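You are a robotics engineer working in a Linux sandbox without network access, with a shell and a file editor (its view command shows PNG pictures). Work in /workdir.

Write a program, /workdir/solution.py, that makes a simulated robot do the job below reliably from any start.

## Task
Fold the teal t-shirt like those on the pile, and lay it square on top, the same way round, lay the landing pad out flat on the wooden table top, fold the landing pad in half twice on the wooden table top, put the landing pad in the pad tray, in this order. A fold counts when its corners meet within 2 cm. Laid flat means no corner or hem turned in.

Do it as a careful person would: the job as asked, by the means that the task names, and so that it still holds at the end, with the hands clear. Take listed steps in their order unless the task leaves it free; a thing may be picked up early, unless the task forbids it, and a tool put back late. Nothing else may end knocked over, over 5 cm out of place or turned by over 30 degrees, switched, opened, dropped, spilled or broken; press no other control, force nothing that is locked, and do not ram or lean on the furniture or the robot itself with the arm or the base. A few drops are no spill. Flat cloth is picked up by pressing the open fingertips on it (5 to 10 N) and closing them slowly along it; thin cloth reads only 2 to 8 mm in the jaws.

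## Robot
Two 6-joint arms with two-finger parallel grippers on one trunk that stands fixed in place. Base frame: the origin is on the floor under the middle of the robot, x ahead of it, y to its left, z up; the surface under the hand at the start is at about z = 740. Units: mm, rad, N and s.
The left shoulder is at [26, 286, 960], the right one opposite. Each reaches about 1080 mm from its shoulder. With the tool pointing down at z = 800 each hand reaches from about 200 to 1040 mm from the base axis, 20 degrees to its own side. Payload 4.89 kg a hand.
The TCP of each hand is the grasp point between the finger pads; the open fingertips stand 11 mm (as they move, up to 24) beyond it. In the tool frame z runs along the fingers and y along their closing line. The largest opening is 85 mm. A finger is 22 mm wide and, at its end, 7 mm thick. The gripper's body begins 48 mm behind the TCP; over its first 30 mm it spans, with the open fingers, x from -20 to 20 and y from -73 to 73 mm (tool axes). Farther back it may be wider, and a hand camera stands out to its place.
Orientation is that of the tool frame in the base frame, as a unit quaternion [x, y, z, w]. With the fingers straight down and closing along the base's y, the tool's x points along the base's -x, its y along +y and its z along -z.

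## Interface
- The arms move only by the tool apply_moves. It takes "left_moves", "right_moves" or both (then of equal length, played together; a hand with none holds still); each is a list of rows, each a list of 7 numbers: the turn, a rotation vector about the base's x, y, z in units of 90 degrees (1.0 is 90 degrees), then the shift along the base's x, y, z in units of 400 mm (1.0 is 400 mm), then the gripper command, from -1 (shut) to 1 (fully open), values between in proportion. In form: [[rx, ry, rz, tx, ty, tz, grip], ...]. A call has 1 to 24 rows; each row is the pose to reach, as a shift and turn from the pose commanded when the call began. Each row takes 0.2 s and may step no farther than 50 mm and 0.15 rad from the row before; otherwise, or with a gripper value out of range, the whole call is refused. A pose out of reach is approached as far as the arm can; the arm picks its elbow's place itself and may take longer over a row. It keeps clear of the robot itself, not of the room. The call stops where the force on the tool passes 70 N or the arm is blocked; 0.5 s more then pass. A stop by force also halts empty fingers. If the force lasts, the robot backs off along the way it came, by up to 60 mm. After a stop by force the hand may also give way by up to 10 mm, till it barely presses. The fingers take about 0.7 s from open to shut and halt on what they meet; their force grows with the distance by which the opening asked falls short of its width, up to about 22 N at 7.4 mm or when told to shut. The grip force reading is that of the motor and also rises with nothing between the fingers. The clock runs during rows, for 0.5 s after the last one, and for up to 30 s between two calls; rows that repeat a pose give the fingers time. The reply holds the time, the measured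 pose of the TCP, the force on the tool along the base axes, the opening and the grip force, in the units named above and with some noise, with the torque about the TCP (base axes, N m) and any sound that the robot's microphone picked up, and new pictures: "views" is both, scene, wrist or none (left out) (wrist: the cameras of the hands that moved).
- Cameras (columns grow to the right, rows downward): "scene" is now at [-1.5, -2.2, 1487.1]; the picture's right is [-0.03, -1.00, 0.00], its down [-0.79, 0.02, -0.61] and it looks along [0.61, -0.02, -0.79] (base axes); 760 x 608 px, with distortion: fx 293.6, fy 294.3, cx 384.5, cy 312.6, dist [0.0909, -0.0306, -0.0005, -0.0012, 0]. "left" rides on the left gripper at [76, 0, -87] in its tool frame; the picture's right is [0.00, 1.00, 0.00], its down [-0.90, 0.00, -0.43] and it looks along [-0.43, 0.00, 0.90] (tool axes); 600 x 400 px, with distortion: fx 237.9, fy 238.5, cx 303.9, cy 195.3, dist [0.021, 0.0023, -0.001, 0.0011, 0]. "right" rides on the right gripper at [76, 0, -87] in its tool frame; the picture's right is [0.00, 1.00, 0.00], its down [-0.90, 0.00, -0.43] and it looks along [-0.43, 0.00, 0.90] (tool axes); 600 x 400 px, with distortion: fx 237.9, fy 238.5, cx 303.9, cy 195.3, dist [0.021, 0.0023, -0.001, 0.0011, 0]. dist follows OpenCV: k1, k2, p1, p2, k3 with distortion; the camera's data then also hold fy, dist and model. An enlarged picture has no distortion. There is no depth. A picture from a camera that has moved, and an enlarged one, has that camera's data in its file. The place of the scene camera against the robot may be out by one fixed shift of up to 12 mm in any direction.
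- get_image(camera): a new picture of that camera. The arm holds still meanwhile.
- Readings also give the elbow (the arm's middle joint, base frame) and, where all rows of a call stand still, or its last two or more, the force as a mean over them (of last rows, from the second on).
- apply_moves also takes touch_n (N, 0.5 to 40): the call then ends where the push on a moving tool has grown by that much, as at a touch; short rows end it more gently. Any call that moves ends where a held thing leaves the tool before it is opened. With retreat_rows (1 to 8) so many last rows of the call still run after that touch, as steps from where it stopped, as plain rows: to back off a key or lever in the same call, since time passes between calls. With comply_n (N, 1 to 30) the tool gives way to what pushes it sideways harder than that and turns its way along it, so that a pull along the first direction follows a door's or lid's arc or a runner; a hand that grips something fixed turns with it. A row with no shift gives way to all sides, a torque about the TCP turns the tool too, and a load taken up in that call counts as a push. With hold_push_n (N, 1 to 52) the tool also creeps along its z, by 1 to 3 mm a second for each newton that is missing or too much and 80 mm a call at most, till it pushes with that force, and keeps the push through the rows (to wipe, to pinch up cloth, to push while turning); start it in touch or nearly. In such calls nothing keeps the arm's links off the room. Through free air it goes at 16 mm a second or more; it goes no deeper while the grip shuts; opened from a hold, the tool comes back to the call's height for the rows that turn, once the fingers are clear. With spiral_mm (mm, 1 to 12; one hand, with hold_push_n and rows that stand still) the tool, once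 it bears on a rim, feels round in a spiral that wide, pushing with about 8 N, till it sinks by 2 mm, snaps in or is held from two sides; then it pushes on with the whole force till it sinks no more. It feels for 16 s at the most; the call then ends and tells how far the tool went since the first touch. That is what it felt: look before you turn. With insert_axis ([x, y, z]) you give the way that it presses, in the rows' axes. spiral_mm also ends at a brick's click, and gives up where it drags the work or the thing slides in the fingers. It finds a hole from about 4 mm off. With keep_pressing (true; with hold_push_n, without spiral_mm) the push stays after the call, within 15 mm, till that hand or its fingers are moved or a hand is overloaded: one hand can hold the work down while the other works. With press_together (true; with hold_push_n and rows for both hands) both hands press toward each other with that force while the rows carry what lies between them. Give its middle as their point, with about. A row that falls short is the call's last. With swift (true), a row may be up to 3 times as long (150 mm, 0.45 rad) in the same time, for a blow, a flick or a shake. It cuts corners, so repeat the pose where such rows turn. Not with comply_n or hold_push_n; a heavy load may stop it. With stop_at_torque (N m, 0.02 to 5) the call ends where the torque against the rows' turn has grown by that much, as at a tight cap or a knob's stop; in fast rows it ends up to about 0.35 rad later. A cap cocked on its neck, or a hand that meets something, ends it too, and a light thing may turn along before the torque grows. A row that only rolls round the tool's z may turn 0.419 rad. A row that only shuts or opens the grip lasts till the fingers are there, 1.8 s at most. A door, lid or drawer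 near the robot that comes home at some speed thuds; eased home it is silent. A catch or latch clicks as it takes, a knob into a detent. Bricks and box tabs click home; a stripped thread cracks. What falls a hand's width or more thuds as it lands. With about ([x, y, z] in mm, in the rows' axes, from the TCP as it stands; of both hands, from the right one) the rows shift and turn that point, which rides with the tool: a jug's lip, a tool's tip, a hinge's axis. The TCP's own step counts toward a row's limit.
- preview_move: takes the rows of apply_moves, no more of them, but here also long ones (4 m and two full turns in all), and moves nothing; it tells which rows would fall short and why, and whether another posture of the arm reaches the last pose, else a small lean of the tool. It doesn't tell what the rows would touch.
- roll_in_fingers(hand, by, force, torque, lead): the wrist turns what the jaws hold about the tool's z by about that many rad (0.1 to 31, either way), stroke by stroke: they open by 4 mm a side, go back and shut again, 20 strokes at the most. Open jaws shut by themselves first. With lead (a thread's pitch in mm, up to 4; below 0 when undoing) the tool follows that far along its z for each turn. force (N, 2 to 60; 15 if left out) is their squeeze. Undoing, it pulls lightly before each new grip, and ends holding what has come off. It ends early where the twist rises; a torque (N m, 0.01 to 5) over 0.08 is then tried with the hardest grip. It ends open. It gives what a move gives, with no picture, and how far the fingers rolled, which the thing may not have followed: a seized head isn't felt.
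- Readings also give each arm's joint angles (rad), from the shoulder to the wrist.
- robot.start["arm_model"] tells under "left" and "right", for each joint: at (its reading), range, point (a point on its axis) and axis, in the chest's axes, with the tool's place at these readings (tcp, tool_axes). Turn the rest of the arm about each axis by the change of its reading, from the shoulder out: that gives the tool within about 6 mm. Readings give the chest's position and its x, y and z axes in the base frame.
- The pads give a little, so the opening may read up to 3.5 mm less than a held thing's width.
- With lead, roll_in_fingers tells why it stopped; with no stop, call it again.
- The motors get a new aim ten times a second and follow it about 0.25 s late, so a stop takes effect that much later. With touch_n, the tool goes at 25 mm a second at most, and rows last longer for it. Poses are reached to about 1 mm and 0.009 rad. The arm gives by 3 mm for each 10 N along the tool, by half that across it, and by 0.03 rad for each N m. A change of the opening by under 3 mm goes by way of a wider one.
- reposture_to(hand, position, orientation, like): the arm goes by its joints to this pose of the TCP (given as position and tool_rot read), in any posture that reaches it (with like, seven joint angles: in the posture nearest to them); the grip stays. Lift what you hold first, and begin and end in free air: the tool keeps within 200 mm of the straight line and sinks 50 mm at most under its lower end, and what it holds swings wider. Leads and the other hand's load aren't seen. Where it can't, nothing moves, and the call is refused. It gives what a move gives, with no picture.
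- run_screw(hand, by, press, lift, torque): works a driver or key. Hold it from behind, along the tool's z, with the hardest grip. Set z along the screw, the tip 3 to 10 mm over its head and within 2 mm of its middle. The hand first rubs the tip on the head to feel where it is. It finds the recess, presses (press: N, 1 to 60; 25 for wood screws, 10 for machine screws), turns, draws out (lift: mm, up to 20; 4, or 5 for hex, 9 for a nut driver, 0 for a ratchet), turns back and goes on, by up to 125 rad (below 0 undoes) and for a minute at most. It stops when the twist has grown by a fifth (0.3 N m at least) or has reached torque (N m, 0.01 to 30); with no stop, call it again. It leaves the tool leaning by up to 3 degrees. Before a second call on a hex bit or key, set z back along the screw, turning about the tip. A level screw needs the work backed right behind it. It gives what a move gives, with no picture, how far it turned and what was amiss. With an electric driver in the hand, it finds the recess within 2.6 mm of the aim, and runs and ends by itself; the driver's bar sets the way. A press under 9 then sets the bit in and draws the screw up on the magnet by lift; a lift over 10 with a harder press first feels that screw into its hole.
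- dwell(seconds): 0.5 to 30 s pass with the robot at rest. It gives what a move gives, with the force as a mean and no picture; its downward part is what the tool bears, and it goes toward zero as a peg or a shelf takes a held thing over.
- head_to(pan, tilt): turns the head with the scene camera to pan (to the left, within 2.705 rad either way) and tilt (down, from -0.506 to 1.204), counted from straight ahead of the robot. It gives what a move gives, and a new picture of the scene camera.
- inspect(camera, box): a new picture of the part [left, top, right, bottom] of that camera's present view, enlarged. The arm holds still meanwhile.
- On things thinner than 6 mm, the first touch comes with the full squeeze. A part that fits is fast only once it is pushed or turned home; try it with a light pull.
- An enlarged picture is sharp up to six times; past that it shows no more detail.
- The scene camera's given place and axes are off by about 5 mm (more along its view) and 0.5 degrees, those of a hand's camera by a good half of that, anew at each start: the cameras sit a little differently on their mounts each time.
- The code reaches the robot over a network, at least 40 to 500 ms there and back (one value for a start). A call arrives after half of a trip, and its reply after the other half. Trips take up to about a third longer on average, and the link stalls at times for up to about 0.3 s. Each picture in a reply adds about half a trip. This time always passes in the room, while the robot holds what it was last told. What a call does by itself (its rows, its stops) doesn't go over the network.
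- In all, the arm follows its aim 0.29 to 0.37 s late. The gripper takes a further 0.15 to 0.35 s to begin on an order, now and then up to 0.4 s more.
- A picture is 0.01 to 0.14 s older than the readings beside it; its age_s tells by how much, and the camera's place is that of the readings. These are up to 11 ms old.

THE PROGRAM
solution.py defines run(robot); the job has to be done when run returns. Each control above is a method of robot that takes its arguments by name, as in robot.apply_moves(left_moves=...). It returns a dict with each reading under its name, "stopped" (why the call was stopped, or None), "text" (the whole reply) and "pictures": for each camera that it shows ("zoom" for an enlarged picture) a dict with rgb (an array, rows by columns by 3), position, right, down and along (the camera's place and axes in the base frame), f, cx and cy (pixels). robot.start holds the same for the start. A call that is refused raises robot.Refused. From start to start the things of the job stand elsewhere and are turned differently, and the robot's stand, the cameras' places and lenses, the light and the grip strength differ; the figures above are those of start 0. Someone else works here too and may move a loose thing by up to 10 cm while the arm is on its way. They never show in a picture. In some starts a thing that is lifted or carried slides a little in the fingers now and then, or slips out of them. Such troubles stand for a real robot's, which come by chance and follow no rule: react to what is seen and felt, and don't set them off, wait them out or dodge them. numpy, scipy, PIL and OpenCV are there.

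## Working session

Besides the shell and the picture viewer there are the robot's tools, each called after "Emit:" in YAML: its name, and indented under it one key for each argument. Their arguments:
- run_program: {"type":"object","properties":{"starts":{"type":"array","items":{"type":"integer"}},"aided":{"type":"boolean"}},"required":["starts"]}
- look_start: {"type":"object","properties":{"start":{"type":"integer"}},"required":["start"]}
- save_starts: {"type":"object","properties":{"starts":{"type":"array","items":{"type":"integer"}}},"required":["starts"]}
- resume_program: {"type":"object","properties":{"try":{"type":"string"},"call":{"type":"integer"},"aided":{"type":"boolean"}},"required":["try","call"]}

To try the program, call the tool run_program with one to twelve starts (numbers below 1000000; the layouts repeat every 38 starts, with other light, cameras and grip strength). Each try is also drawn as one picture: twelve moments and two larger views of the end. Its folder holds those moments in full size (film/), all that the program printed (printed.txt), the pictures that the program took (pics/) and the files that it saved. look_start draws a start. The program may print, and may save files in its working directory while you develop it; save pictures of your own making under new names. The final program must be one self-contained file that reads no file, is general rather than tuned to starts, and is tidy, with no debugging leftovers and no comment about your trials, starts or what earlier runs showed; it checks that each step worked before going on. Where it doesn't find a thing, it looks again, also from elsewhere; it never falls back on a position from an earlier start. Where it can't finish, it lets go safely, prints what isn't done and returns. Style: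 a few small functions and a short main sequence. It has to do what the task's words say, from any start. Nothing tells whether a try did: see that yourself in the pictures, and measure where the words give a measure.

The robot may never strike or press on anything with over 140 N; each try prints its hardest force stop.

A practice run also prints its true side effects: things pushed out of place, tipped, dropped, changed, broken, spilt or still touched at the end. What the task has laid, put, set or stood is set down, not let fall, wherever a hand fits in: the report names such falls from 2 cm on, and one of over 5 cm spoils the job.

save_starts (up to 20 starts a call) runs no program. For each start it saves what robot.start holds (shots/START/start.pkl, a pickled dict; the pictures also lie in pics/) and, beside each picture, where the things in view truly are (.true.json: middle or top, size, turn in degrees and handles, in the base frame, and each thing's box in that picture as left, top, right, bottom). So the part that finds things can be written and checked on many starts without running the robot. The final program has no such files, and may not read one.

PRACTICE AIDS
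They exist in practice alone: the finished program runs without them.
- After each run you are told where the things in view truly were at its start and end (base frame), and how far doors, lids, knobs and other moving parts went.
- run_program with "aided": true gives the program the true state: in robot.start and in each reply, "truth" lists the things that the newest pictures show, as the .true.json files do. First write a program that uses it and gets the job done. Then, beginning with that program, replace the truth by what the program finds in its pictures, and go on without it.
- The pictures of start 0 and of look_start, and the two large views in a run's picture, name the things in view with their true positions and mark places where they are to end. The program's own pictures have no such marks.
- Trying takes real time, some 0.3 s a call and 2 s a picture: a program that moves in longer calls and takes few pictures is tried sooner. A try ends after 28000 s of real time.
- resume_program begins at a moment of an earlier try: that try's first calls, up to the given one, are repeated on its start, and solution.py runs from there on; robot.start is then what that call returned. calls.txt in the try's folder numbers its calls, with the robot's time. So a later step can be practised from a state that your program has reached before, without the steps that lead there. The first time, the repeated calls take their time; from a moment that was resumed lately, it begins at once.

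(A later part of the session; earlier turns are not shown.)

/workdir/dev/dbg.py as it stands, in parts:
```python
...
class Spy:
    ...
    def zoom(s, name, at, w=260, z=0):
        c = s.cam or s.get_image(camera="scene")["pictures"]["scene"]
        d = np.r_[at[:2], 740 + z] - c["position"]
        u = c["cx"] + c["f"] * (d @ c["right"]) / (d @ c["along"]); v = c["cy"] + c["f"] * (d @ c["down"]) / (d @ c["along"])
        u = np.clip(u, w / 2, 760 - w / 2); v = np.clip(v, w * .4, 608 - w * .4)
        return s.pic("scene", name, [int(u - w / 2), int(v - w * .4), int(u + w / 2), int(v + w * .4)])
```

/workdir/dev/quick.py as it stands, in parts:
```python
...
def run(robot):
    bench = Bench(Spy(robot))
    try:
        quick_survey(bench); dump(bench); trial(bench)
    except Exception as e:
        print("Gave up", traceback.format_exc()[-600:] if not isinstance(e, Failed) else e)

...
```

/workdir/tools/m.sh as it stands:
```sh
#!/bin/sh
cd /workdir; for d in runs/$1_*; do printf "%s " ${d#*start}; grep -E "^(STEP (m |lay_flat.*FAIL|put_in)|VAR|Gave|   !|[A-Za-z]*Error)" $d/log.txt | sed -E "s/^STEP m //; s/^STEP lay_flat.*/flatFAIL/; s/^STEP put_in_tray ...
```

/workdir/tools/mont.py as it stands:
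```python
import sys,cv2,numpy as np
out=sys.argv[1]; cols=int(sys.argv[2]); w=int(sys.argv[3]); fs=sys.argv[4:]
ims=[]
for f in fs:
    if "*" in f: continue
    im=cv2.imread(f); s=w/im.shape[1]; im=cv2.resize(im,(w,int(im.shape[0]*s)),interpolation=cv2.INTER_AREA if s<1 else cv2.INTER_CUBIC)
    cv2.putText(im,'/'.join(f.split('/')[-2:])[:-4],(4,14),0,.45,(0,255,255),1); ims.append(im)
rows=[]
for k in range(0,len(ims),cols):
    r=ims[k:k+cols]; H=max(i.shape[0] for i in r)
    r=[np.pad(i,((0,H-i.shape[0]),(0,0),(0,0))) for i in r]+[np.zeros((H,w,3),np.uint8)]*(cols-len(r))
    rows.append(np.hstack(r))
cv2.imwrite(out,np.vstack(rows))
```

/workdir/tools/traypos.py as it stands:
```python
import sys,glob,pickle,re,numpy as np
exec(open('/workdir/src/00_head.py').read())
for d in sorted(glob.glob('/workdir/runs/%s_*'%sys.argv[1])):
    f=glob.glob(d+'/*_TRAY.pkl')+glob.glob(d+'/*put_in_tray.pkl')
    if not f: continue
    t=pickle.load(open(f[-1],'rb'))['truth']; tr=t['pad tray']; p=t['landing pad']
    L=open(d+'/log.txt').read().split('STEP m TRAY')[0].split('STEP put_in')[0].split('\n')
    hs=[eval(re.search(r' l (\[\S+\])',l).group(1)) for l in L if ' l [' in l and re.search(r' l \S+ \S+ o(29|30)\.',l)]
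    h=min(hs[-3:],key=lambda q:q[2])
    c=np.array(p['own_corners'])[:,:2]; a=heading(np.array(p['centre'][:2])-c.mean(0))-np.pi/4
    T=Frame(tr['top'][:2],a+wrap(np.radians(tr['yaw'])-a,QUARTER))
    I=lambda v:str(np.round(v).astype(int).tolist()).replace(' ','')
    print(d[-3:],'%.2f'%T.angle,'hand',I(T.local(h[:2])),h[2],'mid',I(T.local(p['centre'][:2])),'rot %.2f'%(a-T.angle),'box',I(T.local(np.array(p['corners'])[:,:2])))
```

Emit:
run_program:
  starts: [76,78,79,80,116,117,118,140,89,92,98,114]
  aided: true

```text
start 76: the program ran to its end; ended at 162 s after 84 calls; force stops 1, the hardest at 70 N; side effects: none; picture: runs/061_start76/film.png
truly, at the start (base frame, mm): teal t-shirt middle [606.0, -300.0, 742.0], its own corners (two of the hem, then the upper outer ends) [[375.0, -133.0, 742.0], [375.0, -466.0, 742.0], [721.0, -552.0, 743.0], [721.0, -47.0, 743.0]], the middle of its top edge [809.0, -300.0, 742.0], 100% lying open; landing pad middle [520.0, 118.0, 741.0], its own corners [[302.0, 285.0, 731.0], [355.0, -93.0, 741.0], [729.0, -44.0, 744.0], [675.0, 334.0, 741.0]], 100% lying open; wooden table top top [705.0, -300.0, 740.0], turned -90.0 degrees; pad tray top [910.0, 336.0, 744.0], turned -171.0 degrees
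truly, at the end (base frame, mm): teal t-shirt middle [545.0, -935.0, 778.0], its own corners (two of the hem, then the upper outer ends) [[474.0, -914.0, 742.0], [447.0, -996.0, 742.0], [560.0, -1012.0, 741.0], [529.0, -902.0, 741.0]], the middle of its top edge [560.0, -883.0, 744.0], 19% lying open; landing pad middle [629.0, -96.0, 741.0], its own corners [[399.0, 36.0, 741.0], [503.0, -298.0, 741.0], [852.0, -234.0, 741.0], [753.0, 131.0, 741.0]], 100% lying open; wooden table top top [705.0, -300.0, 740.0], turned -90.0 degrees; pad tray top [910.0, 336.0, 744.0], turned -171.0 degrees; folded teal t-shirt middle [545.0, -704.0, 771.0], turned -89.0 degrees; folded teal t-shirt middle [555.0, -700.0, 750.0], turned -91.0 degrees

start 78: the program ran to its end; ended at 218 s after 89 calls; force stops 0; side effects: none; picture: runs/061_start78/film.png
truly, at the start (base frame, mm): teal t-shirt middle [506.0, -150.0, 742.0], its own corners (two of the hem, then the upper outer ends) [[275.0, 17.0, 742.0], [275.0, -317.0, 742.0], [621.0, -402.0, 743.0], [621.0, 102.0, 743.0]], the middle of its top edge [709.0, -150.0, 742.0], 100% lying open; landing pad middle [399.0, 246.0, 740.0], its own corners [[210.0, 445.0, 731.0], [207.0, 63.0, 728.0], [581.0, 54.0, 747.0], [586.0, 435.0, 741.0]], 100% lying open; wooden table top top [605.0, -150.0, 740.0], turned -90.0 degrees; pad tray top [803.0, 288.0, 744.0], turned -163.0 degrees; pad tray middle [803.0, 288.0, 757.0], turned -163.0 degrees; folded teal t-shirt middle [445.0, -555.0, 771.0], turned -89.0 degrees; folded teal t-shirt middle [455.0, -551.0, 750.0], turned -91.0 degrees
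truly, at the end (base frame, mm): teal t-shirt middle [452.0, -773.0, 777.0], its own corners (two of the hem, then the upper outer ends) [[389.0, -769.0, 742.0], [377.0, -841.0, 742.0], [452.0, -859.0, 741.0], [420.0, -747.0, 741.0]], the middle of its top edge [565.0, -791.0, 749.0], 20% lying open; landing pad middle [816.0, 291.0, 749.0], its own corners [[749.0, 198.0, 750.0], [744.0, 187.0, 745.0], [743.0, 194.0, 747.0], [733.0, 196.0, 747.0]], 27% lying open; wooden table top top [605.0, -150.0, 740.0], turned -90.0 degrees; pad tray top [803.0, 288.0, 744.0], turned -163.0 degrees; pad tray middle [803.0, 288.0, 757.0], turned -163.0 degrees; folded teal t-shirt middle [445.0, -555.0, 771.0], turned -89.0 degrees; folded teal t-shirt middle [455.0, -551.0, 750.0], turned -91.0 degrees

start 79: the program ran to its end; ended at 206 s after 88 calls; force stops 0; side effects: none; picture: runs/061_start79/film.png
truly, at the start (base frame, mm): teal t-shirt middle [606.0, -150.0, 742.0], its own corners (two of the hem, then the upper outer ends) [[375.0, 17.0, 742.0], [375.0, -316.0, 742.0], [721.0, -402.0, 743.0], [721.0, 102.0, 743.0]], the middle of its top edge [809.0, -150.0, 742.0], 100% lying open; landing pad middle [483.0, 261.0, 739.0], its own corners [[313.0, 435.0, 686.0], [313.0, 56.0, 731.0], [686.0, 92.0, 748.0], [644.0, 471.0, 741.0]], 100% lying open; wooden table top top [705.0, -150.0, 740.0], turned -90.0 degrees; pad tray top [868.0, 253.0, 744.0], turned 1.0 degrees; pad tray middle [868.0, 253.0, 757.0], turned 1.0 degrees; folded teal t-shirt middle [545.0, -555.0, 771.0], turned -89.0 degrees; folded teal t-shirt middle [555.0, -551.0, 750.0], turned -91.0 degrees
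truly, at the end (base frame, mm): teal t-shirt middle [544.0, -786.0, 777.0], its own corners (two of the hem, then the upper outer ends) [[470.0, -759.0, 741.0], [457.0, -836.0, 742.0], [559.0, -870.0, 741.0], [538.0, -780.0, 741.0]], the middle of its top edge [568.0, -723.0, 742.0], 19% lying open; landing pad middle [881.0, 258.0, 749.0], its own corners [[782.0, 176.0, 750.0], [783.0, 174.0, 745.0], [785.0, 181.0, 747.0], [780.0, 188.0, 748.0]], 27% lying open; wooden table top top [705.0, -150.0, 740.0], turned -90.0 degrees; pad tray top [868.0, 253.0, 744.0], turned 0.0 degrees; pad tray middle [868.0, 253.0, 757.0], turned 0.0 degrees; folded teal t-shirt middle [545.0, -555.0, 771.0], turned -89.0 degrees; folded teal t-shirt middle [555.0, -551.0, 750.0], turned -91.0 degrees

start 80: the program ran to its end; ended at 179 s after 82 calls; force stops 0; side effects: none; picture: runs/061_start80/film.png
truly, at the start (base frame, mm): teal t-shirt middle [606.0, -300.0, 742.0], its own corners (two of the hem, then the upper outer ends) [[375.0, -133.0, 742.0], [375.0, -466.0, 742.0], [721.0, -552.0, 743.0], [721.0, -47.0, 742.0]], the middle of its top edge [809.0, -300.0, 742.0], 100% lying open; landing pad middle [531.0, 105.0, 741.0], its own corners [[324.0, 289.0, 741.0], [350.0, -92.0, 741.0], [727.0, -72.0, 746.0], [702.0, 308.0, 741.0]], 100% lying open; wooden table top top [705.0, -300.0, 740.0], turned -90.0 degrees; pad tray top [895.0, 173.0, 744.0], turned -64.0 degrees; pad tray middle [895.0, 173.0, 757.0], turned -64.0 degrees; folded teal t-shirt middle [545.0, -704.0, 771.0], turned -89.0 degrees; folded teal t-shirt middle [555.0, -700.0, 750.0], turned -91.0 degrees
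truly, at the end (base frame, mm): teal t-shirt middle [539.0, -909.0, 766.0], its own corners (two of the hem, then the upper outer ends) [[469.0, -916.0, 741.0], [487.0, -1003.0, 742.0], [539.0, -990.0, 741.0], [561.0, -874.0, 741.0]], the middle of its top edge [559.0, -970.0, 751.0], 22% lying open; landing pad middle [897.0, 181.0, 749.0], its own corners [[850.0, 62.0, 745.0], [818.0, 76.0, 745.0], [814.0, 83.0, 746.0], [830.0, 83.0, 748.0]], 28% lying open; wooden table top top [705.0, -300.0, 740.0], turned -90.0 degrees; pad tray top [895.0, 173.0, 744.0], turned -64.0 degrees; pad tray middle [895.0, 173.0, 757.0], turned -64.0 degrees; folded teal t-shirt middle [545.0, -704.0, 771.0], turned -89.0 degrees; folded teal t-shirt middle [555.0, -700.0, 750.0], turned -91.0 degrees

start 116: the program ran to its end; ended at 191 s after 81 calls; force stops 0; side effects: none; picture: runs/061_start116/film.png
truly, at the start (base frame, mm): teal t-shirt middle [506.0, -150.0, 742.0], its own corners (two of the hem, then the upper outer ends) [[275.0, 17.0, 742.0], [275.0, -317.0, 742.0], [621.0, -402.0, 743.0], [621.0, 102.0, 743.0]], the middle of its top edge [709.0, -150.0, 742.0], 100% lying open; landing pad middle [399.0, 246.0, 740.0], its own corners [[210.0, 445.0, 731.0], [207.0, 63.0, 728.0], [581.0, 54.0, 747.0], [586.0, 435.0, 741.0]], 100% lying open; wooden table top top [605.0, -150.0, 740.0], turned -90.0 degrees; pad tray top [803.0, 288.0, 744.0], turned -163.0 degrees; pad tray middle [803.0, 288.0, 757.0], turned -163.0 degrees
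truly, at the end (base frame, mm): teal t-shirt middle [438.0, -779.0, 778.0], its own corners (two of the hem, then the upper outer ends) [[390.0, -786.0, 742.0], [340.0, -845.0, 742.0], [452.0, -871.0, 741.0], [428.0, -721.0, 741.0]], the middle of its top edge [477.0, -853.0, 742.0], 19% lying open; landing pad middle [794.0, 299.0, 751.0], its own corners [[716.0, 194.0, 749.0], [732.0, 195.0, 745.0], [729.0, 197.0, 746.0], [726.0, 199.0, 747.0]], 24% lying open; wooden table top top [605.0, -150.0, 740.0], turned -90.0 degrees; pad tray top [803.0, 288.0, 744.0], turned -163.0 degrees; pad tray middle [803.0, 288.0, 757.0], turned -163.0 degrees; folded teal t-shirt middle [445.0, -555.0, 771.0], turned -89.0 degrees; folded teal t-shirt middle [455.0, -551.0, 750.0], turned -91.0 degrees

start 117: the program ran to its end; ended at 171 s after 82 calls; force stops 0; side effects: none; picture: runs/061_start117/film.png
truly, at the start (base frame, mm): teal t-shirt middle [606.0, -150.0, 742.0], its own corners (two of the hem, then the upper outer ends) [[375.0, 17.0, 742.0], [375.0, -316.0, 742.0], [721.0, -402.0, 743.0], [721.0, 102.0, 743.0]], the middle of its top edge [809.0, -150.0, 742.0], 100% lying open; landing pad middle [483.0, 261.0, 739.0], its own corners [[313.0, 435.0, 686.0], [313.0, 56.0, 731.0], [686.0, 92.0, 748.0], [644.0, 471.0, 741.0]], 100% lying open; wooden table top top [705.0, -150.0, 740.0], turned -90.0 degrees; pad tray top [868.0, 253.0, 744.0], turned 1.0 degrees; pad tray middle [868.0, 253.0, 757.0], turned 1.0 degrees; folded teal t-shirt middle [545.0, -555.0, 771.0], turned -89.0 degrees; folded teal t-shirt middle [555.0, -551.0, 750.0], turned -91.0 degrees
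truly, at the end (base frame, mm): teal t-shirt middle [543.0, -775.0, 775.0], its own corners (two of the hem, then the upper outer ends) [[502.0, -800.0, 742.0], [490.0, -848.0, 742.0], [546.0, -845.0, 741.0], [521.0, -728.0, 741.0]], the middle of its top edge [609.0, -835.0, 744.0], 20% lying open; landing pad middle [876.0, 257.0, 752.0], its own corners [[778.0, 169.0, 750.0], [806.0, 162.0, 745.0], [789.0, 167.0, 746.0], [791.0, 171.0, 748.0]], 23% lying open; wooden table top top [705.0, -150.0, 740.0], turned -90.0 degrees; pad tray top [868.0, 253.0, 744.0], turned 1.0 degrees; pad tray middle [868.0, 253.0, 757.0], turned 1.0 degrees; folded teal t-shirt middle [545.0, -555.0, 771.0], turned -89.0 degrees; folded teal t-shirt middle [555.0, -551.0, 750.0], turned -91.0 degrees

start 118: the program ran to its end; ended at 168 s after 83 calls; force stops 0; side effects: none; picture: runs/061_start118/film.png
truly, at the start (base frame, mm): teal t-shirt middle [606.0, -300.0, 742.0], its own corners (two of the hem, then the upper outer ends) [[375.0, -133.0, 742.0], [375.0, -467.0, 742.0], [721.0, -552.0, 743.0], [721.0, -48.0, 742.0]], the middle of its top edge [809.0, -300.0, 742.0], 100% lying open; landing pad middle [531.0, 105.0, 741.0], its own corners [[324.0, 289.0, 741.0], [350.0, -92.0, 741.0], [727.0, -73.0, 746.0], [702.0, 308.0, 741.0]], 100% lying open; wooden table top top [705.0, -300.0, 740.0], turned -90.0 degrees; pad tray top [895.0, 173.0, 744.0], turned -64.0 degrees; pad tray middle [895.0, 173.0, 757.0], turned -64.0 degrees
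truly, at the end (base frame, mm): teal t-shirt middle [544.0, -918.0, 771.0], its own corners (two of the hem, then the upper outer ends) [[469.0, -905.0, 742.0], [481.0, -1012.0, 742.0], [550.0, -980.0, 741.0], [534.0, -902.0, 741.0]], the middle of its top edge [645.0, -968.0, 742.0], 21% lying open; landing pad middle [912.0, 175.0, 748.0], its own corners [[860.0, 54.0, 750.0], [876.0, 56.0, 745.0], [865.0, 56.0, 746.0], [863.0, 63.0, 748.0]], 26% lying open; wooden table top top [705.0, -300.0, 740.0], turned -90.0 degrees; pad tray top [895.0, 173.0, 744.0], turned -64.0 degrees; pad tray middle [895.0, 173.0, 757.0], turned -64.0 degrees; folded teal t-shirt middle [545.0, -705.0, 771.0], turned -89.0 degrees; folded teal t-shirt middle [555.0, -701.0, 750.0], turned -91.0 degrees

start 140: the program ran to its end; ended at 190 s after 90 calls; force stops 0; side effects: none; picture: runs/061_start140/film.png
truly, at the start (base frame, mm): teal t-shirt middle [656.0, -150.0, 742.0], its own corners (two of the hem, then the upper outer ends) [[425.0, 17.0, 742.0], [425.0, -316.0, 742.0], [771.0, -402.0, 743.0], [771.0, 102.0, 743.0]], the middle of its top edge [859.0, -150.0, 742.0], 100% lying open; landing pad middle [526.0, 272.0, 737.0], its own corners [[388.0, 513.0, 741.0], [364.0, 145.0, 656.0], [652.0, 39.0, 741.0], [752.0, 408.0, 741.0]], 98% lying open; wooden table top top [755.0, -150.0, 740.0], turned -90.0 degrees; pad tray top [966.0, 351.0, 744.0], turned 84.0 degrees; pad tray middle [966.0, 351.0, 757.0], turned 84.0 degrees
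truly, at the end (base frame, mm): teal t-shirt middle [590.0, -775.0, 774.0], its own corners (two of the hem, then the upper outer ends) [[547.0, -784.0, 741.0], [489.0, -842.0, 742.0], [612.0, -871.0, 741.0], [587.0, -760.0, 741.0]], the middle of its top edge [618.0, -712.0, 743.0], 20% lying open; landing pad middle [984.0, 355.0, 748.0], its own corners [[873.0, 287.0, 750.0], [881.0, 275.0, 745.0], [884.0, 283.0, 747.0], [877.0, 293.0, 748.0]], 27% lying open; wooden table top top [755.0, -150.0, 740.0], turned -90.0 degrees; pad tray top [966.0, 351.0, 744.0], turned 84.0 degrees; pad tray middle [966.0, 351.0, 757.0], turned 84.0 degrees; folded teal t-shirt middle [595.0, -555.0, 771.0], turned -89.0 degrees; folded teal t-shirt middle [605.0, -551.0, 750.0], turned -91.0 degrees

start 89: the program ran to its end; ended at 237 s after 116 calls; force stops 0; side effects: none; picture: runs/061_start89/film.png
truly, at the start (base frame, mm): teal t-shirt middle [656.0, -150.0, 742.0], its own corners (two of the hem, then the upper outer ends) [[425.0, 17.0, 742.0], [425.0, -316.0, 742.0], [771.0, -402.0, 743.0], [771.0, 102.0, 743.0]], the middle of its top edge [859.0, -150.0, 742.0], 100% lying open; landing pad middle [537.0, 264.0, 739.0], its own corners [[363.0, 434.0, 687.0], [367.0, 57.0, 738.0], [742.0, 98.0, 748.0], [695.0, 477.0, 741.0]], 100% lying open; wooden table top top [755.0, -150.0, 740.0], turned -90.0 degrees; pad tray top [918.0, 357.0, 744.0], turned -106.0 degrees; folded teal t-shirt middle [595.0, -555.0, 771.0], turned -89.0 degrees; folded teal t-shirt middle [605.0, -551.0, 750.0], turned -91.0 degrees
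truly, at the end (base frame, mm): teal t-shirt middle [599.0, -784.0, 772.0], its own corners (two of the hem, then the upper outer ends) [[532.0, -745.0, 741.0], [510.0, -814.0, 742.0], [609.0, -849.0, 741.0], [586.0, -713.0, 741.0]], the middle of its top edge [636.0, -726.0, 742.0], 19% lying open; landing pad middle [930.0, 341.0, 749.0], its own corners [[822.0, 271.0, 750.0], [829.0, 263.0, 745.0], [828.0, 269.0, 746.0], [825.0, 278.0, 748.0]], 26% lying open; wooden table top top [755.0, -150.0, 740.0], turned -90.0 degrees; pad tray top [918.0, 357.0, 744.0], turned -105.0 degrees; pad tray middle [918.0, 357.0, 757.0], turned -105.0 degrees; folded teal t-shirt middle [595.0, -555.0, 771.0], turned -89.0 degrees; folded teal t-shirt middle [605.0, -551.0, 750.0], turned -91.0 degrees

start 92: the program ran to its end; ended at 187 s after 90 calls; force stops 1, the hardest at 70 N; side effects: none; picture: runs/061_start92/film.png
truly, at the start (base frame, mm): teal t-shirt middle [606.0, -200.0, 742.0], its own corners (two of the hem, then the upper outer ends) [[375.0, -33.0, 742.0], [375.0, -366.0, 742.0], [721.0, -452.0, 743.0], [721.0, 52.0, 743.0]], the middle of its top edge [809.0, -200.0, 742.0], 100% lying open; landing pad middle [511.0, 218.0, 741.0], its own corners [[309.0, 405.0, 733.0], [327.0, 24.0, 741.0], [705.0, 38.0, 751.0], [685.0, 418.0, 741.0]], 100% lying open; wooden table top top [705.0, -200.0, 740.0], turned -90.0 degrees; pad tray top [870.0, 402.0, 744.0], turned 13.0 degrees
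truly, at the end (base frame, mm): teal t-shirt middle [552.0, -829.0, 778.0], its own corners (two of the hem, then the upper outer ends) [[482.0, -784.0, 742.0], [492.0, -840.0, 741.0], [546.0, -903.0, 741.0], [519.0, -797.0, 741.0]], the middle of its top edge [635.0, -864.0, 742.0], 18% lying open; landing pad middle [872.0, 400.0, 748.0], its own corners [[796.0, 291.0, 750.0], [799.0, 299.0, 745.0], [797.0, 306.0, 746.0], [796.0, 302.0, 748.0]], 26% lying open; wooden table top top [705.0, -200.0, 740.0], turned -90.0 degrees; pad tray top [870.0, 402.0, 744.0], turned 13.0 degrees; pad tray middle [870.0, 402.0, 757.0], turned 13.0 degrees; folded teal t-shirt middle [545.0, -605.0, 771.0], turned -89.0 degrees; folded teal t-shirt middle [555.0, -601.0, 750.0], turned -91.0 degrees

start 98: the program ran to its end; ended at 179 s after 91 calls; force stops 0; side effects: none; picture: runs/061_start98/film.png
truly, at the start (base frame, mm): teal t-shirt middle [656.0, -250.0, 742.0], its own corners (two of the hem, then the upper outer ends) [[425.0, -83.0, 742.0], [425.0, -416.0, 742.0], [771.0, -502.0, 743.0], [771.0, 3.0, 743.0]], the middle of its top edge [859.0, -250.0, 742.0], 100% lying open; landing pad middle [545.0, 165.0, 739.0], its own corners [[396.0, 399.0, 741.0], [366.0, 26.0, 683.0], [683.0, -58.0, 753.0], [764.0, 313.0, 741.0]], 100% lying open; wooden table top top [755.0, -250.0, 740.0], turned -90.0 degrees; pad tray top [905.0, 350.0, 744.0], turned 34.0 degrees; pad tray middle [905.0, 350.0, 757.0], turned 34.0 degrees; folded teal t-shirt middle [595.0, -654.0, 771.0], turned -89.0 degrees; folded teal t-shirt middle [605.0, -650.0, 750.0], turned -91.0 degrees
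truly, at the end (base frame, mm): teal t-shirt middle [605.0, -887.0, 775.0], its own corners (two of the hem, then the upper outer ends) [[527.0, -862.0, 741.0], [516.0, -937.0, 742.0], [603.0, -968.0, 741.0], [596.0, -823.0, 741.0]], the middle of its top edge [647.0, -854.0, 742.0], 19% lying open; landing pad middle [908.0, 366.0, 750.0], its own corners [[846.0, 252.0, 750.0], [864.0, 252.0, 745.0], [853.0, 254.0, 747.0], [856.0, 255.0, 748.0]], 25% lying open; wooden table top top [755.0, -250.0, 740.0], turned -90.0 degrees; pad tray top [905.0, 350.0, 744.0], turned 34.0 degrees; pad tray middle [905.0, 350.0, 757.0], turned 34.0 degrees; folded teal t-shirt middle [595.0, -654.0, 771.0], turned -89.0 degrees; folded teal t-shirt middle [605.0, -650.0, 750.0], turned -91.0 degrees

start 114: the program ran to its end; ended at 194 s after 81 calls; force stops 0; side effects: none; picture: runs/061_start114/film.png
truly, at the start (base frame, mm): teal t-shirt middle [606.0, -300.0, 742.0], its own corners (two of the hem, then the upper outer ends) [[375.0, -133.0, 742.0], [375.0, -466.0, 742.0], [721.0, -552.0, 743.0], [721.0, -47.0, 743.0]], the middle of its top edge [809.0, -300.0, 742.0], 100% lying open; landing pad middle [520.0, 118.0, 741.0], its own corners [[302.0, 285.0, 731.0], [355.0, -93.0, 741.0], [729.0, -44.0, 744.0], [675.0, 334.0, 741.0]], 100% lying open; wooden table top top [705.0, -300.0, 740.0], turned -90.0 degrees; pad tray top [910.0, 336.0, 744.0], turned -171.0 degrees; folded teal t-shirt middle [545.0, -704.0, 771.0], turned -89.0 degrees
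truly, at the end (base frame, mm): teal t-shirt middle [547.0, -928.0, 776.0], its own corners (two of the hem, then the upper outer ends) [[466.0, -915.0, 741.0], [462.0, -990.0, 742.0], [545.0, -1003.0, 741.0], [534.0, -884.0, 741.0]], the middle of its top edge [671.0, -924.0, 752.0], 19% lying open; landing pad middle [926.0, 340.0, 752.0], its own corners [[852.0, 232.0, 749.0], [877.0, 234.0, 745.0], [858.0, 236.0, 746.0], [860.0, 237.0, 748.0]], 24% lying open; wooden table top top [705.0, -300.0, 740.0], turned -90.0 degrees; pad tray top [910.0, 336.0, 744.0], turned -171.0 degrees; pad tray middle [910.0, 336.0, 757.0], turned -171.0 degrees; folded teal t-shirt middle [545.0, -704.0, 771.0], turned -89.0 degrees; folded teal t-shirt middle [555.0, -700.0, 750.0], turned -91.0 degrees
```

```bash
cd /workdir; tools/m.sh 061; python3 tools/traypos.py 061; python3 tools/mont.py my/m.png 4 400 runs/061_*/*_TRAY.png
```

```text
114 (36,56,55,0.3,45);pairs [-10,1] [-17,-4] #48;roll (-14,7 -8,0 -30,2) 31;tr[22,2][116,90] (-15,7 -8,-1 -25,-1) 25;turn-0.9 o3.4 (-16,5 -9,0 -26,0) 26;o3.4 (-16,3 -11,2 -26,0) 26;TRAY (-18,5 -16,6 -25,2) 25 z9;(40,160,12,0,12) (-18,5 -16,6 -25,2) 25 z9;
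116 (36,56,70,0,0);pairs [-10,1] [-20,-4] #48;roll (-11,3 -7,1 -28,1) 28;tr[18,1][115,89] (-12,3 -8,-1 -26,0) 26;turn-0.7 o4.0 (-12,2 -8,-1 -26,-3) 26;o4.0 (-13,0 -10,1 -28,-2) 28;TRAY (-3,3 -6,5 -17,4) 19 z10;(130,70,13,-12,0) (-2,3 -5,6 -16,4) 17 z9;
117 (36,56,70,0.3,20);pairs [-13,3] [-19,-6] #48;roll (-15,6 -9,4 -30,4) 30;tr[18,0][119,90] (-15,4 -10,4 -27,4) 28;turn-1.0 o3.8 (-16,3 -10,3 -28,1) 28;o3.5 (-16,-1 -12,3 -28,-1) 28;TRAY (-17,5 -15,9 -28,8) 29 z10;(40,160,12,0,12) (-17,5 -15,9 -28,8) 29 z10;
118 (36,56,55,0.3,20);pairs [-9,2] [-18,-4] #49;roll (-11,3 -11,4 -31,3) 32;tr[20,0][118,90] (-11,3 -11,4 -26,2) 26;turn-0.6 o4.3 (-13,2 -12,3 -26,0) 26;o3.4 (-13,5 -11,11 -24,10) 27;TRAY (-10,5 -9,12 -15,5) 17 z10;(130,70,13,-12,0) (-10,5 -9,12 -15,5) 17 z10;
140 (36,56,55,0.3,0);pairs [-9,2] [-20,-5] #50;roll (-11,4 -20,4 -39,2) 39;tr[28,3][127,91] (-11,3 -20,4 -14,-11) 21;tr[5,15][143,84] (-11,3 -20,4 -14,-11) 21;turn-1.1 o7.6 (-11,3 -19,1 -13,-16) 21;o4.0 (-10,2 -19,5 -9,-11) 19;TRAY (2,8 -6,17 -4,1) 18 z10;(40,160,12,0,12) (2,8 -6,18 -9,11) 19 z10;
76 (36,56,55,0,0);flatFAIL;   ! call 44 stopped in row 7 (right hand):the force on the tool passed its limit at 70 N (the readings are from after the stop); the commanded pose i;flatFAIL;flatFAIL;Gave up the pad does not lie flat;
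78 (30,50,55,0.3,0);pairs [-8,2] [-18,-4] #50;roll (-11,5 -18,5 -36,5) 36;tr[27,0][129,92] (-11,5 -17,4 -17,-1) 18;tr[8,8][144,89] (-11,5 -17,4 -17,-1) 18;turn-0.7 o4.2 (-12,4 -19,5 -7,5) 20;o3.5 (-13,2 -20,1 -7,3) 20 z7;TRAY (1,8 -7,13 8,10) 16 z10;(40,160,12,0,12) (1,7 -8,12 8,9) 16 z10;
79 (36,56,55,0.3,0);pairs [-11,1] [-18,-6] #49;roll (-14,5 -17,2 -36,3) 36;tr[26,1][129,90] (-14,5 -17,1 -15,-10) 18;tr[4,14][142,86] (-14,5 -17,1 -13,-11) 18;turn-1.0 o4.0 (-15,3 -19,3 -14,-10) 19;o3.5 (-14,2 -19,7 -12,-5) 20;TRAY (2,7 -3,14 -1,2) 15 z10;(130,70,13,-12,0) (2,7 -3,14 -1,2) 15 z10;
80 (36,56,70,0.3,0);pairs [-9,3] [-18,-3] #49;roll (-13,7 -12,4 -31,4) 31;tr[22,0][132,91] (-13,7 -12,4 1,-14) 25;turn-0.6 o13.3 (-14,6 -12,4 0,-17) 27;o13.3 (-10,12 -9,11 -6,-14) 27;TRAY (-1,8 14,1 23,-27) 42 z8;(40,160,12,0,12) (-1,8 14,1 23,-27) 42 z8;
89 (36,56,55,0.5,0);flatFAIL;pairs [-10,2] [-18,-2] #75;roll (-12,3 -13,2 -34,2) 34;tr[22,3][126,91] (-12,3 -13,2 -24,0) 24;tr[11,5][131,88] (-12,3 -13,1 -17,-4) 18;turn-1.3 o3.6 (-12,1 -13,0 -18,-6) 19;o3.4 (-12,2 -16,7 -20,0) 20;TRAY (-3,6 -8,13 -9,6) 16 z10;(130,70,13,-12,0) (-3,6 -8,13 -9,6) 16 z10;
92 (30,50,70,0.3,0);   ! call 27 stopped in row 7 (left hand):the force on the tool passed its limit at 70 N (the readings are from after the stop); the commanded pose is;pairs [-9,2] [-16,-2] #57;roll (-11,4 -10,-1 -31,-1) 31;tr[22,6][132,86] (-11,4 -10,-1 -12,-12) 17;turn-0.8 o3.9 (-11,4 -9,0 -11,-13) 18;o3.9 (-12,1 -9,-3 -8,-17) 18;TRAY (0,7 -2,4 -4,-11) 19 z9;(40,160,12,0,12) (0,7 -2,4 -5,-7) 16 z10;
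98 (36,56,55,0,20);pairs [-11,2] [-20,-1] #57;roll (-14,5 -11,3 -31,3) 32;tr[21,0][118,88] (-14,4 -10,1 -26,3) 27;turn-0.4 o7.3 (-14,3 -11,1 -27,3) 27;o3.2 (-14,4 -11,4 -27,7) 28;TRAY (-8,8 -5,7 -15,10) 19 z10;(130,70,13,-12,0) (-8,8 -5,7 -15,10) 19 z10;
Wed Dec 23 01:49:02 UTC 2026
114 0.16 hand [84,50] 776 mid [16,1] rot 0.08 box [[-80,94],[-74,-94],[67,-83],[98,95]]
116 0.30 hand [86,62] 774 mid [5,10] rot -0.07 box [[-72,114],[-99,-69],[42,-83],[103,91]]
117 0.02 hand [83,63] 776 mid [8,4] rot 0.01 box [[-91,-82],[53,-86],[100,91],[-79,100]]
118 0.45 hand [87,41] 776 mid [16,-6] rot -0.04 box [[-76,94],[-84,-92],[101,-92],[103,83]]
140 -0.10 hand [78,48] 779 mid [18,4] rot -0.08 box [[-81,-84],[104,-94],[113,92],[-68,105]]
t78 0.30 hand [90,45] 778 mid [13,-4] rot -0.14 box [[-70,105],[-85,-85],[95,-105],[99,78]]
t79 0.00 hand [88,50] 776 mid [13,5] rot -0.11 box [[-85,-79],[98,-95],[89,88],[-73,109]]
t80 0.45 hand [88,57] 774 mid [5,6] rot -0.25 box [[-67,128],[-112,-53],[77,-95],[106,80]]
t89 -0.26 hand [78,45] 777 mid [16,-12] rot 0.07 box [[-70,-108],[117,-86],[90,90],[-89,73]]
t92 0.23 hand [82,64] 778 mid [1,-2] rot -0.07 box [[-77,105],[-96,-96],[86,-101],[91,87]]
t98 0.59 hand [89,41] 779 mid [11,12] rot -0.25 box [[-54,128],[-104,-48],[70,-98],[96,71]]
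```

View /workdir/my/m.png

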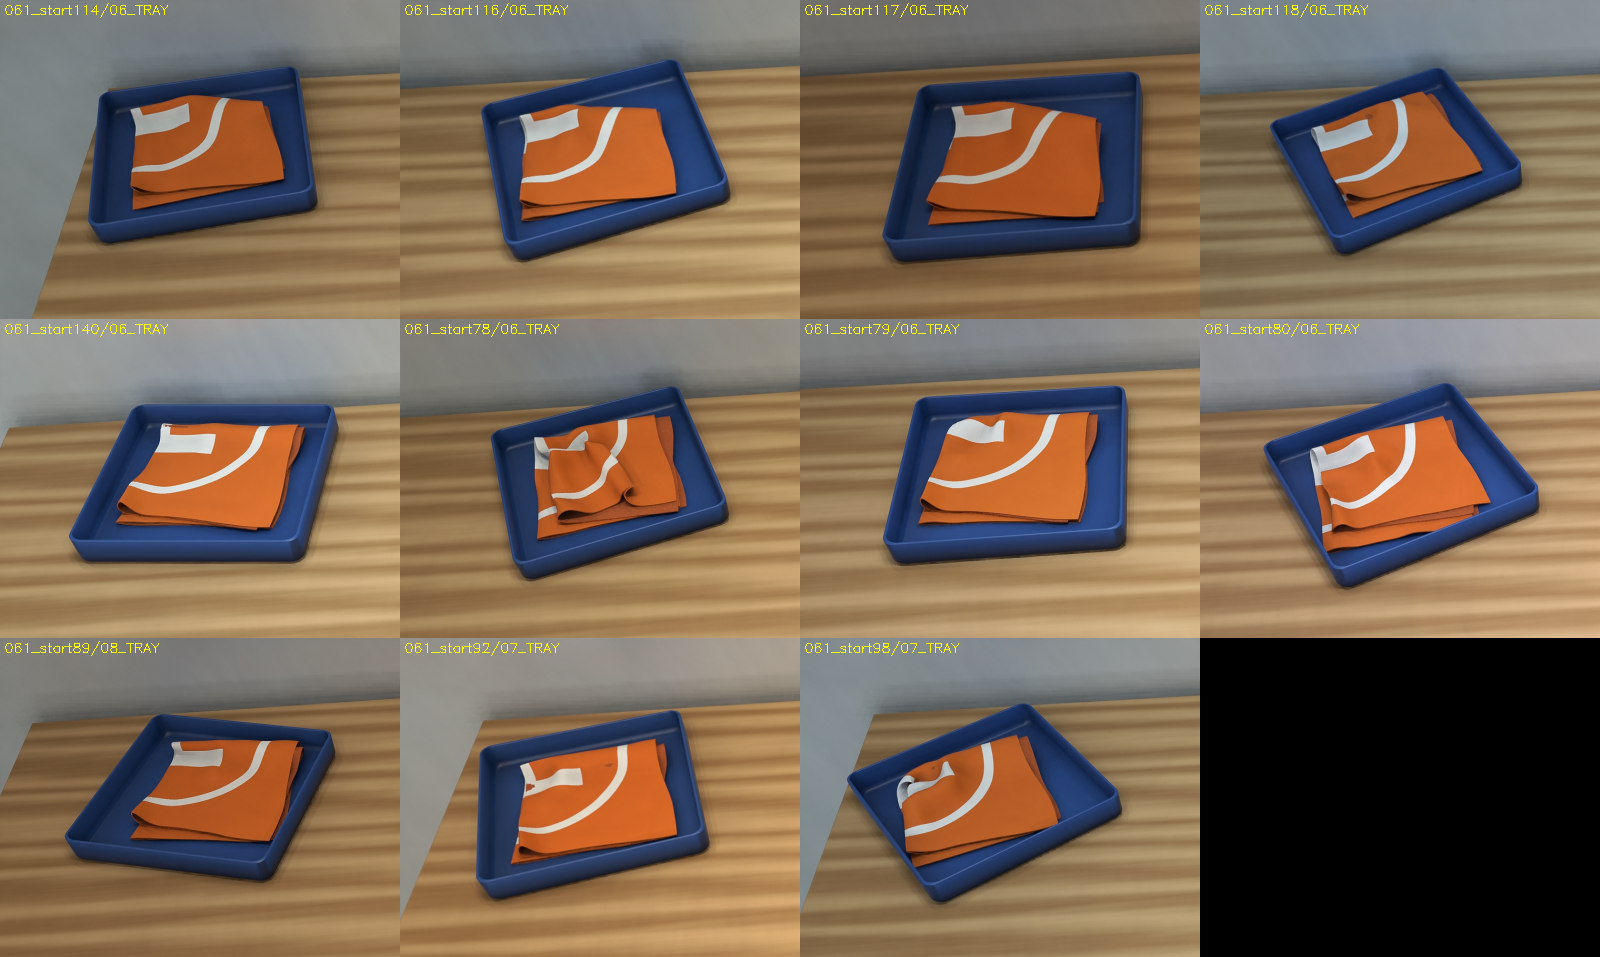

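```bash
cd /workdir
ls runs/061_start116/pics | tail -22 | grep png | tr '\n' ' '; echo; grep -E "hold|!|STEP" runs/061_start76/log.txt | cut -c1-150; python3 tools/mont.py my/m.png 4 400 runs/061_start{114,116,118,79}/*table.png runs/061_start76/*lay_flat.png runs/061_start89/02*png
```

```text
076_zoom.png 080_zoom.png 082_zoom.png 083_zoom.png 084_zoom.png 085_zoom.png 088_zoom.png 092_zoom.png 095_zoom.png 101_zoom.png 104_zoom.png 
   hold #7 t=16 w=50 l [558,579,1063] F[0,0,0] o0.1 g21 r [603,-301,766] F[1,0,7] o4.3 g6
   hold #19 t=36 w=122 l [665,265,766] F[0,2,10] o3.7 g8 r [703,8,766] F[-1,1,10] o3.2 g8
   hold #29 t=62 w=177 l [739,103,761] F[-1,-1,5] o54.0 g1 r [742,-223,761] F[-1,2,5] o54.9 g2
STEP hang_out t=64 [0,0] 0.00 size [0,0] sides [359,379,375,375] diag [537,515] turn -0.0 top 17 open 1.00 ok
STEP lay_flat t=68 [574,-61] -0.02 size [381,374] sides [359,379,375,375] diag [537,515] turn -0.0 top 17 open 1.00 FAIL the pad does not lie flat
   ! call 44 stopped in row 7 (right hand): the force on the tool passed its limit at 70 N (the readings are from after the stop); the commanded pose 
   hold #44 t=80 w=205 l [400,74,766] F[0,1,3] o2.9 g4 r [400,-177,766] F[2,0,2] o2.7 g10
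   hold #54 t=106 w=261 l [380,103,762] F[1,-1,3] o54.4 g0 r [383,-223,762] F[1,1,2] o54.9 g1
STEP hang_out t=108 [574,-61] -0.02 size [381,374] sides [352,341,355,358] diag [483,511] turn 0.1 top 22 open 0.93 ok
STEP lay_flat t=112 [546,-38] 0.04 size [372,353] sides [352,341,355,358] diag [483,511] turn 0.1 top 22 open 0.93 FAIL the pad does not lie flat
   hold #69 t=127 w=293 l [673,-195,766] F[2,0,11] o3.9 g9 r [425,-207,766] F[0,-1,1] o3.4 g4
   hold #79 t=153 w=353 l [818,-212,768] F[0,2,4] o55.1 g0 r [509,-304,762] F[0,3,6] o54.5 g2
STEP hang_out t=155 [546,-38] 0.04 size [372,353] sides [367,350,355,378] diag [527,497] turn 0.3 top 12 open 1.00 ok
STEP lay_flat t=161 [631,-99] 0.25 size [376,373] sides [367,350,355,378] diag [527,497] turn 0.3 top 12 open 1.00 FAIL the pad does not lie flat
```

View /workdir/my/m.png

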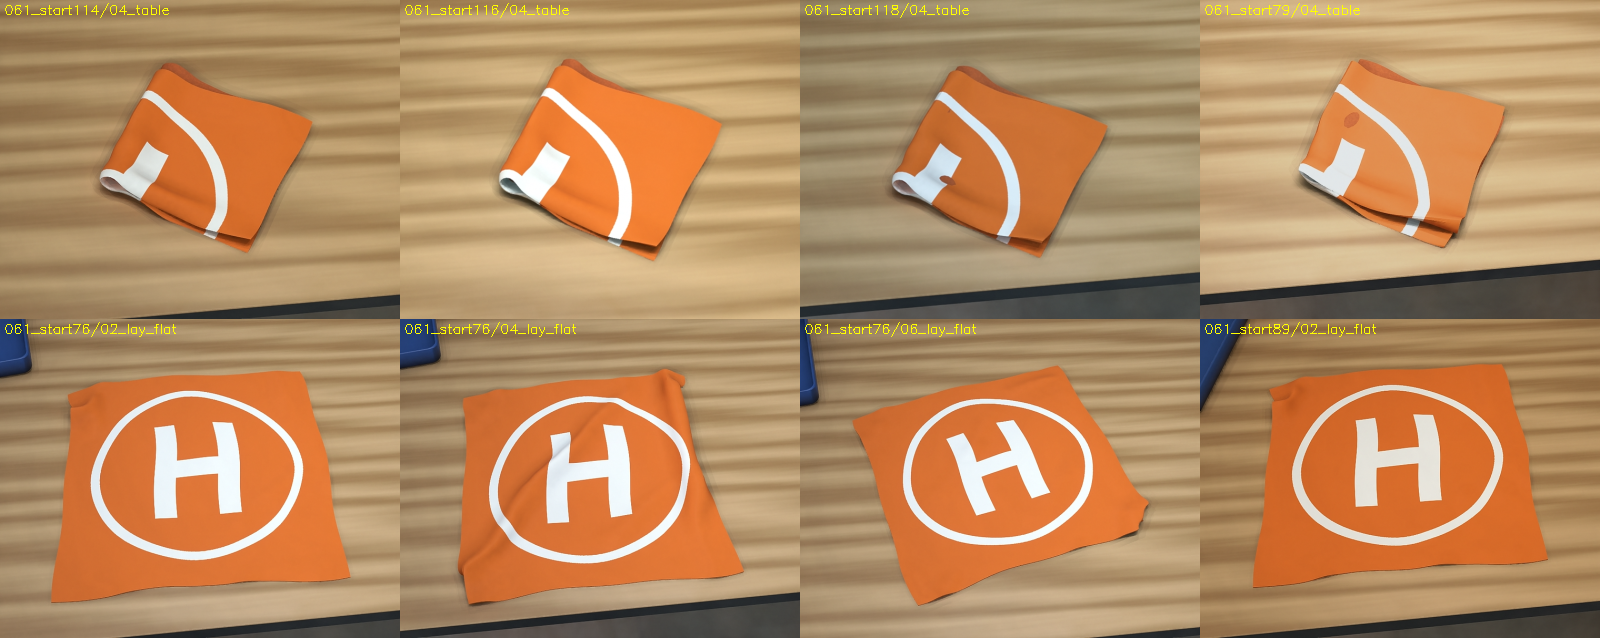

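```bash
cd /workdir; for k in 116 79; do sed -n '/STEP m roll/,/STEP m tr/p' runs/061_start$k/log.txt | sed -E 's/ r \[.*//; s/ w=[0-9]+//; s/^ +//' | cut -c1-100; ls runs/061_start$k/pics | grep png | tr '\n' ' ' | sed 's/_zoom.png//g'; echo; done; python3 - <<'E'
import glob,subprocess
fs=[]
for k in (116,118,79,80):
    a=sorted(glob.glob('/workdir/runs/061_start%d/pics/*zoom.png'%k))
    import cv2,numpy as np
    r=cv2.imread(glob.glob('/workdir/runs/061_start%d/*_roll.png'%k)[0])
    i=[j for j,f in enumerate(a) if cv2.imread(f).shape==r.shape and np.abs(cv2.imread(f).astype(int)-r).mean()<1][0]
    fs.append(a[i+2])
print(fs); subprocess.run(['python3','tools/mont.py','my/m.png','4','400']+fs)
E
```

```text
STEP m roll [[-11,3],[-7,1],[-28,1]] 28 
#53 t=128 l [369,-137,787] F[0,1,0] o26.0 g0
#54 t=130 l [351,-127,824] F[0,0,0] o26.0 g0
#55 t=135 l [564,583,1063] F[0,0,1] o0.1 g19
#58 t=142 l [518,-73,815] F[0,1,0] o0.1 g18
#59 t=145 l [532,-50,824] F[0,-1,-1] o0.1 g19
TRUE land [[[517,-237,741],[530,-214,741],[522,-223,741],[527,-221,743]],None,774,0.27]
STEP m tr[18,1][115,89] [[-12,3],[-8,-1],[-26,0]] 26 
000_left.png 000_right.png 000_scene.png 002_scene.png 003 004 005 013 014 015 016 017 019 022 043 044 045 046 049 064 065 069 075 076 080 082 083 084 085 088 092 095 101 104 
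STEP m roll [[-14,5],[-17,2],[-36,3]] 36 
#54 t=126 l [366,-144,787] F[0,0,1] o25.6 g0
#55 t=128 l [349,-135,821] F[1,1,0] o25.6 g0
#56 t=134 l [560,580,1062] F[0,1,0] o0.0 g28
#59 t=139 l [521,-70,815] F[0,0,0] o0.0 g29
#60 t=143 l [536,-42,826] F[0,0,0] o0.0 g29
TRUE land [[[526,-244,745],[525,-226,741],[514,-236,742],[516,-240,743]],None,768,0.27]
STEP m tr[26,1][129,90] [[-14,5],[-17,1],[-15,-10]] 18 
000_left.png 000_right.png 000_scene.png 002_scene.png 003 004 005 013 014 015 016 017 018 021 042 043 044 045 048 065 066 070 076 077 081 083 084 088 091 092 093 094 096 101 104 110 113 Traceback (most recent call last):
  File "<stdin>", line 6, in <module>
IndexError: list index out of range
```

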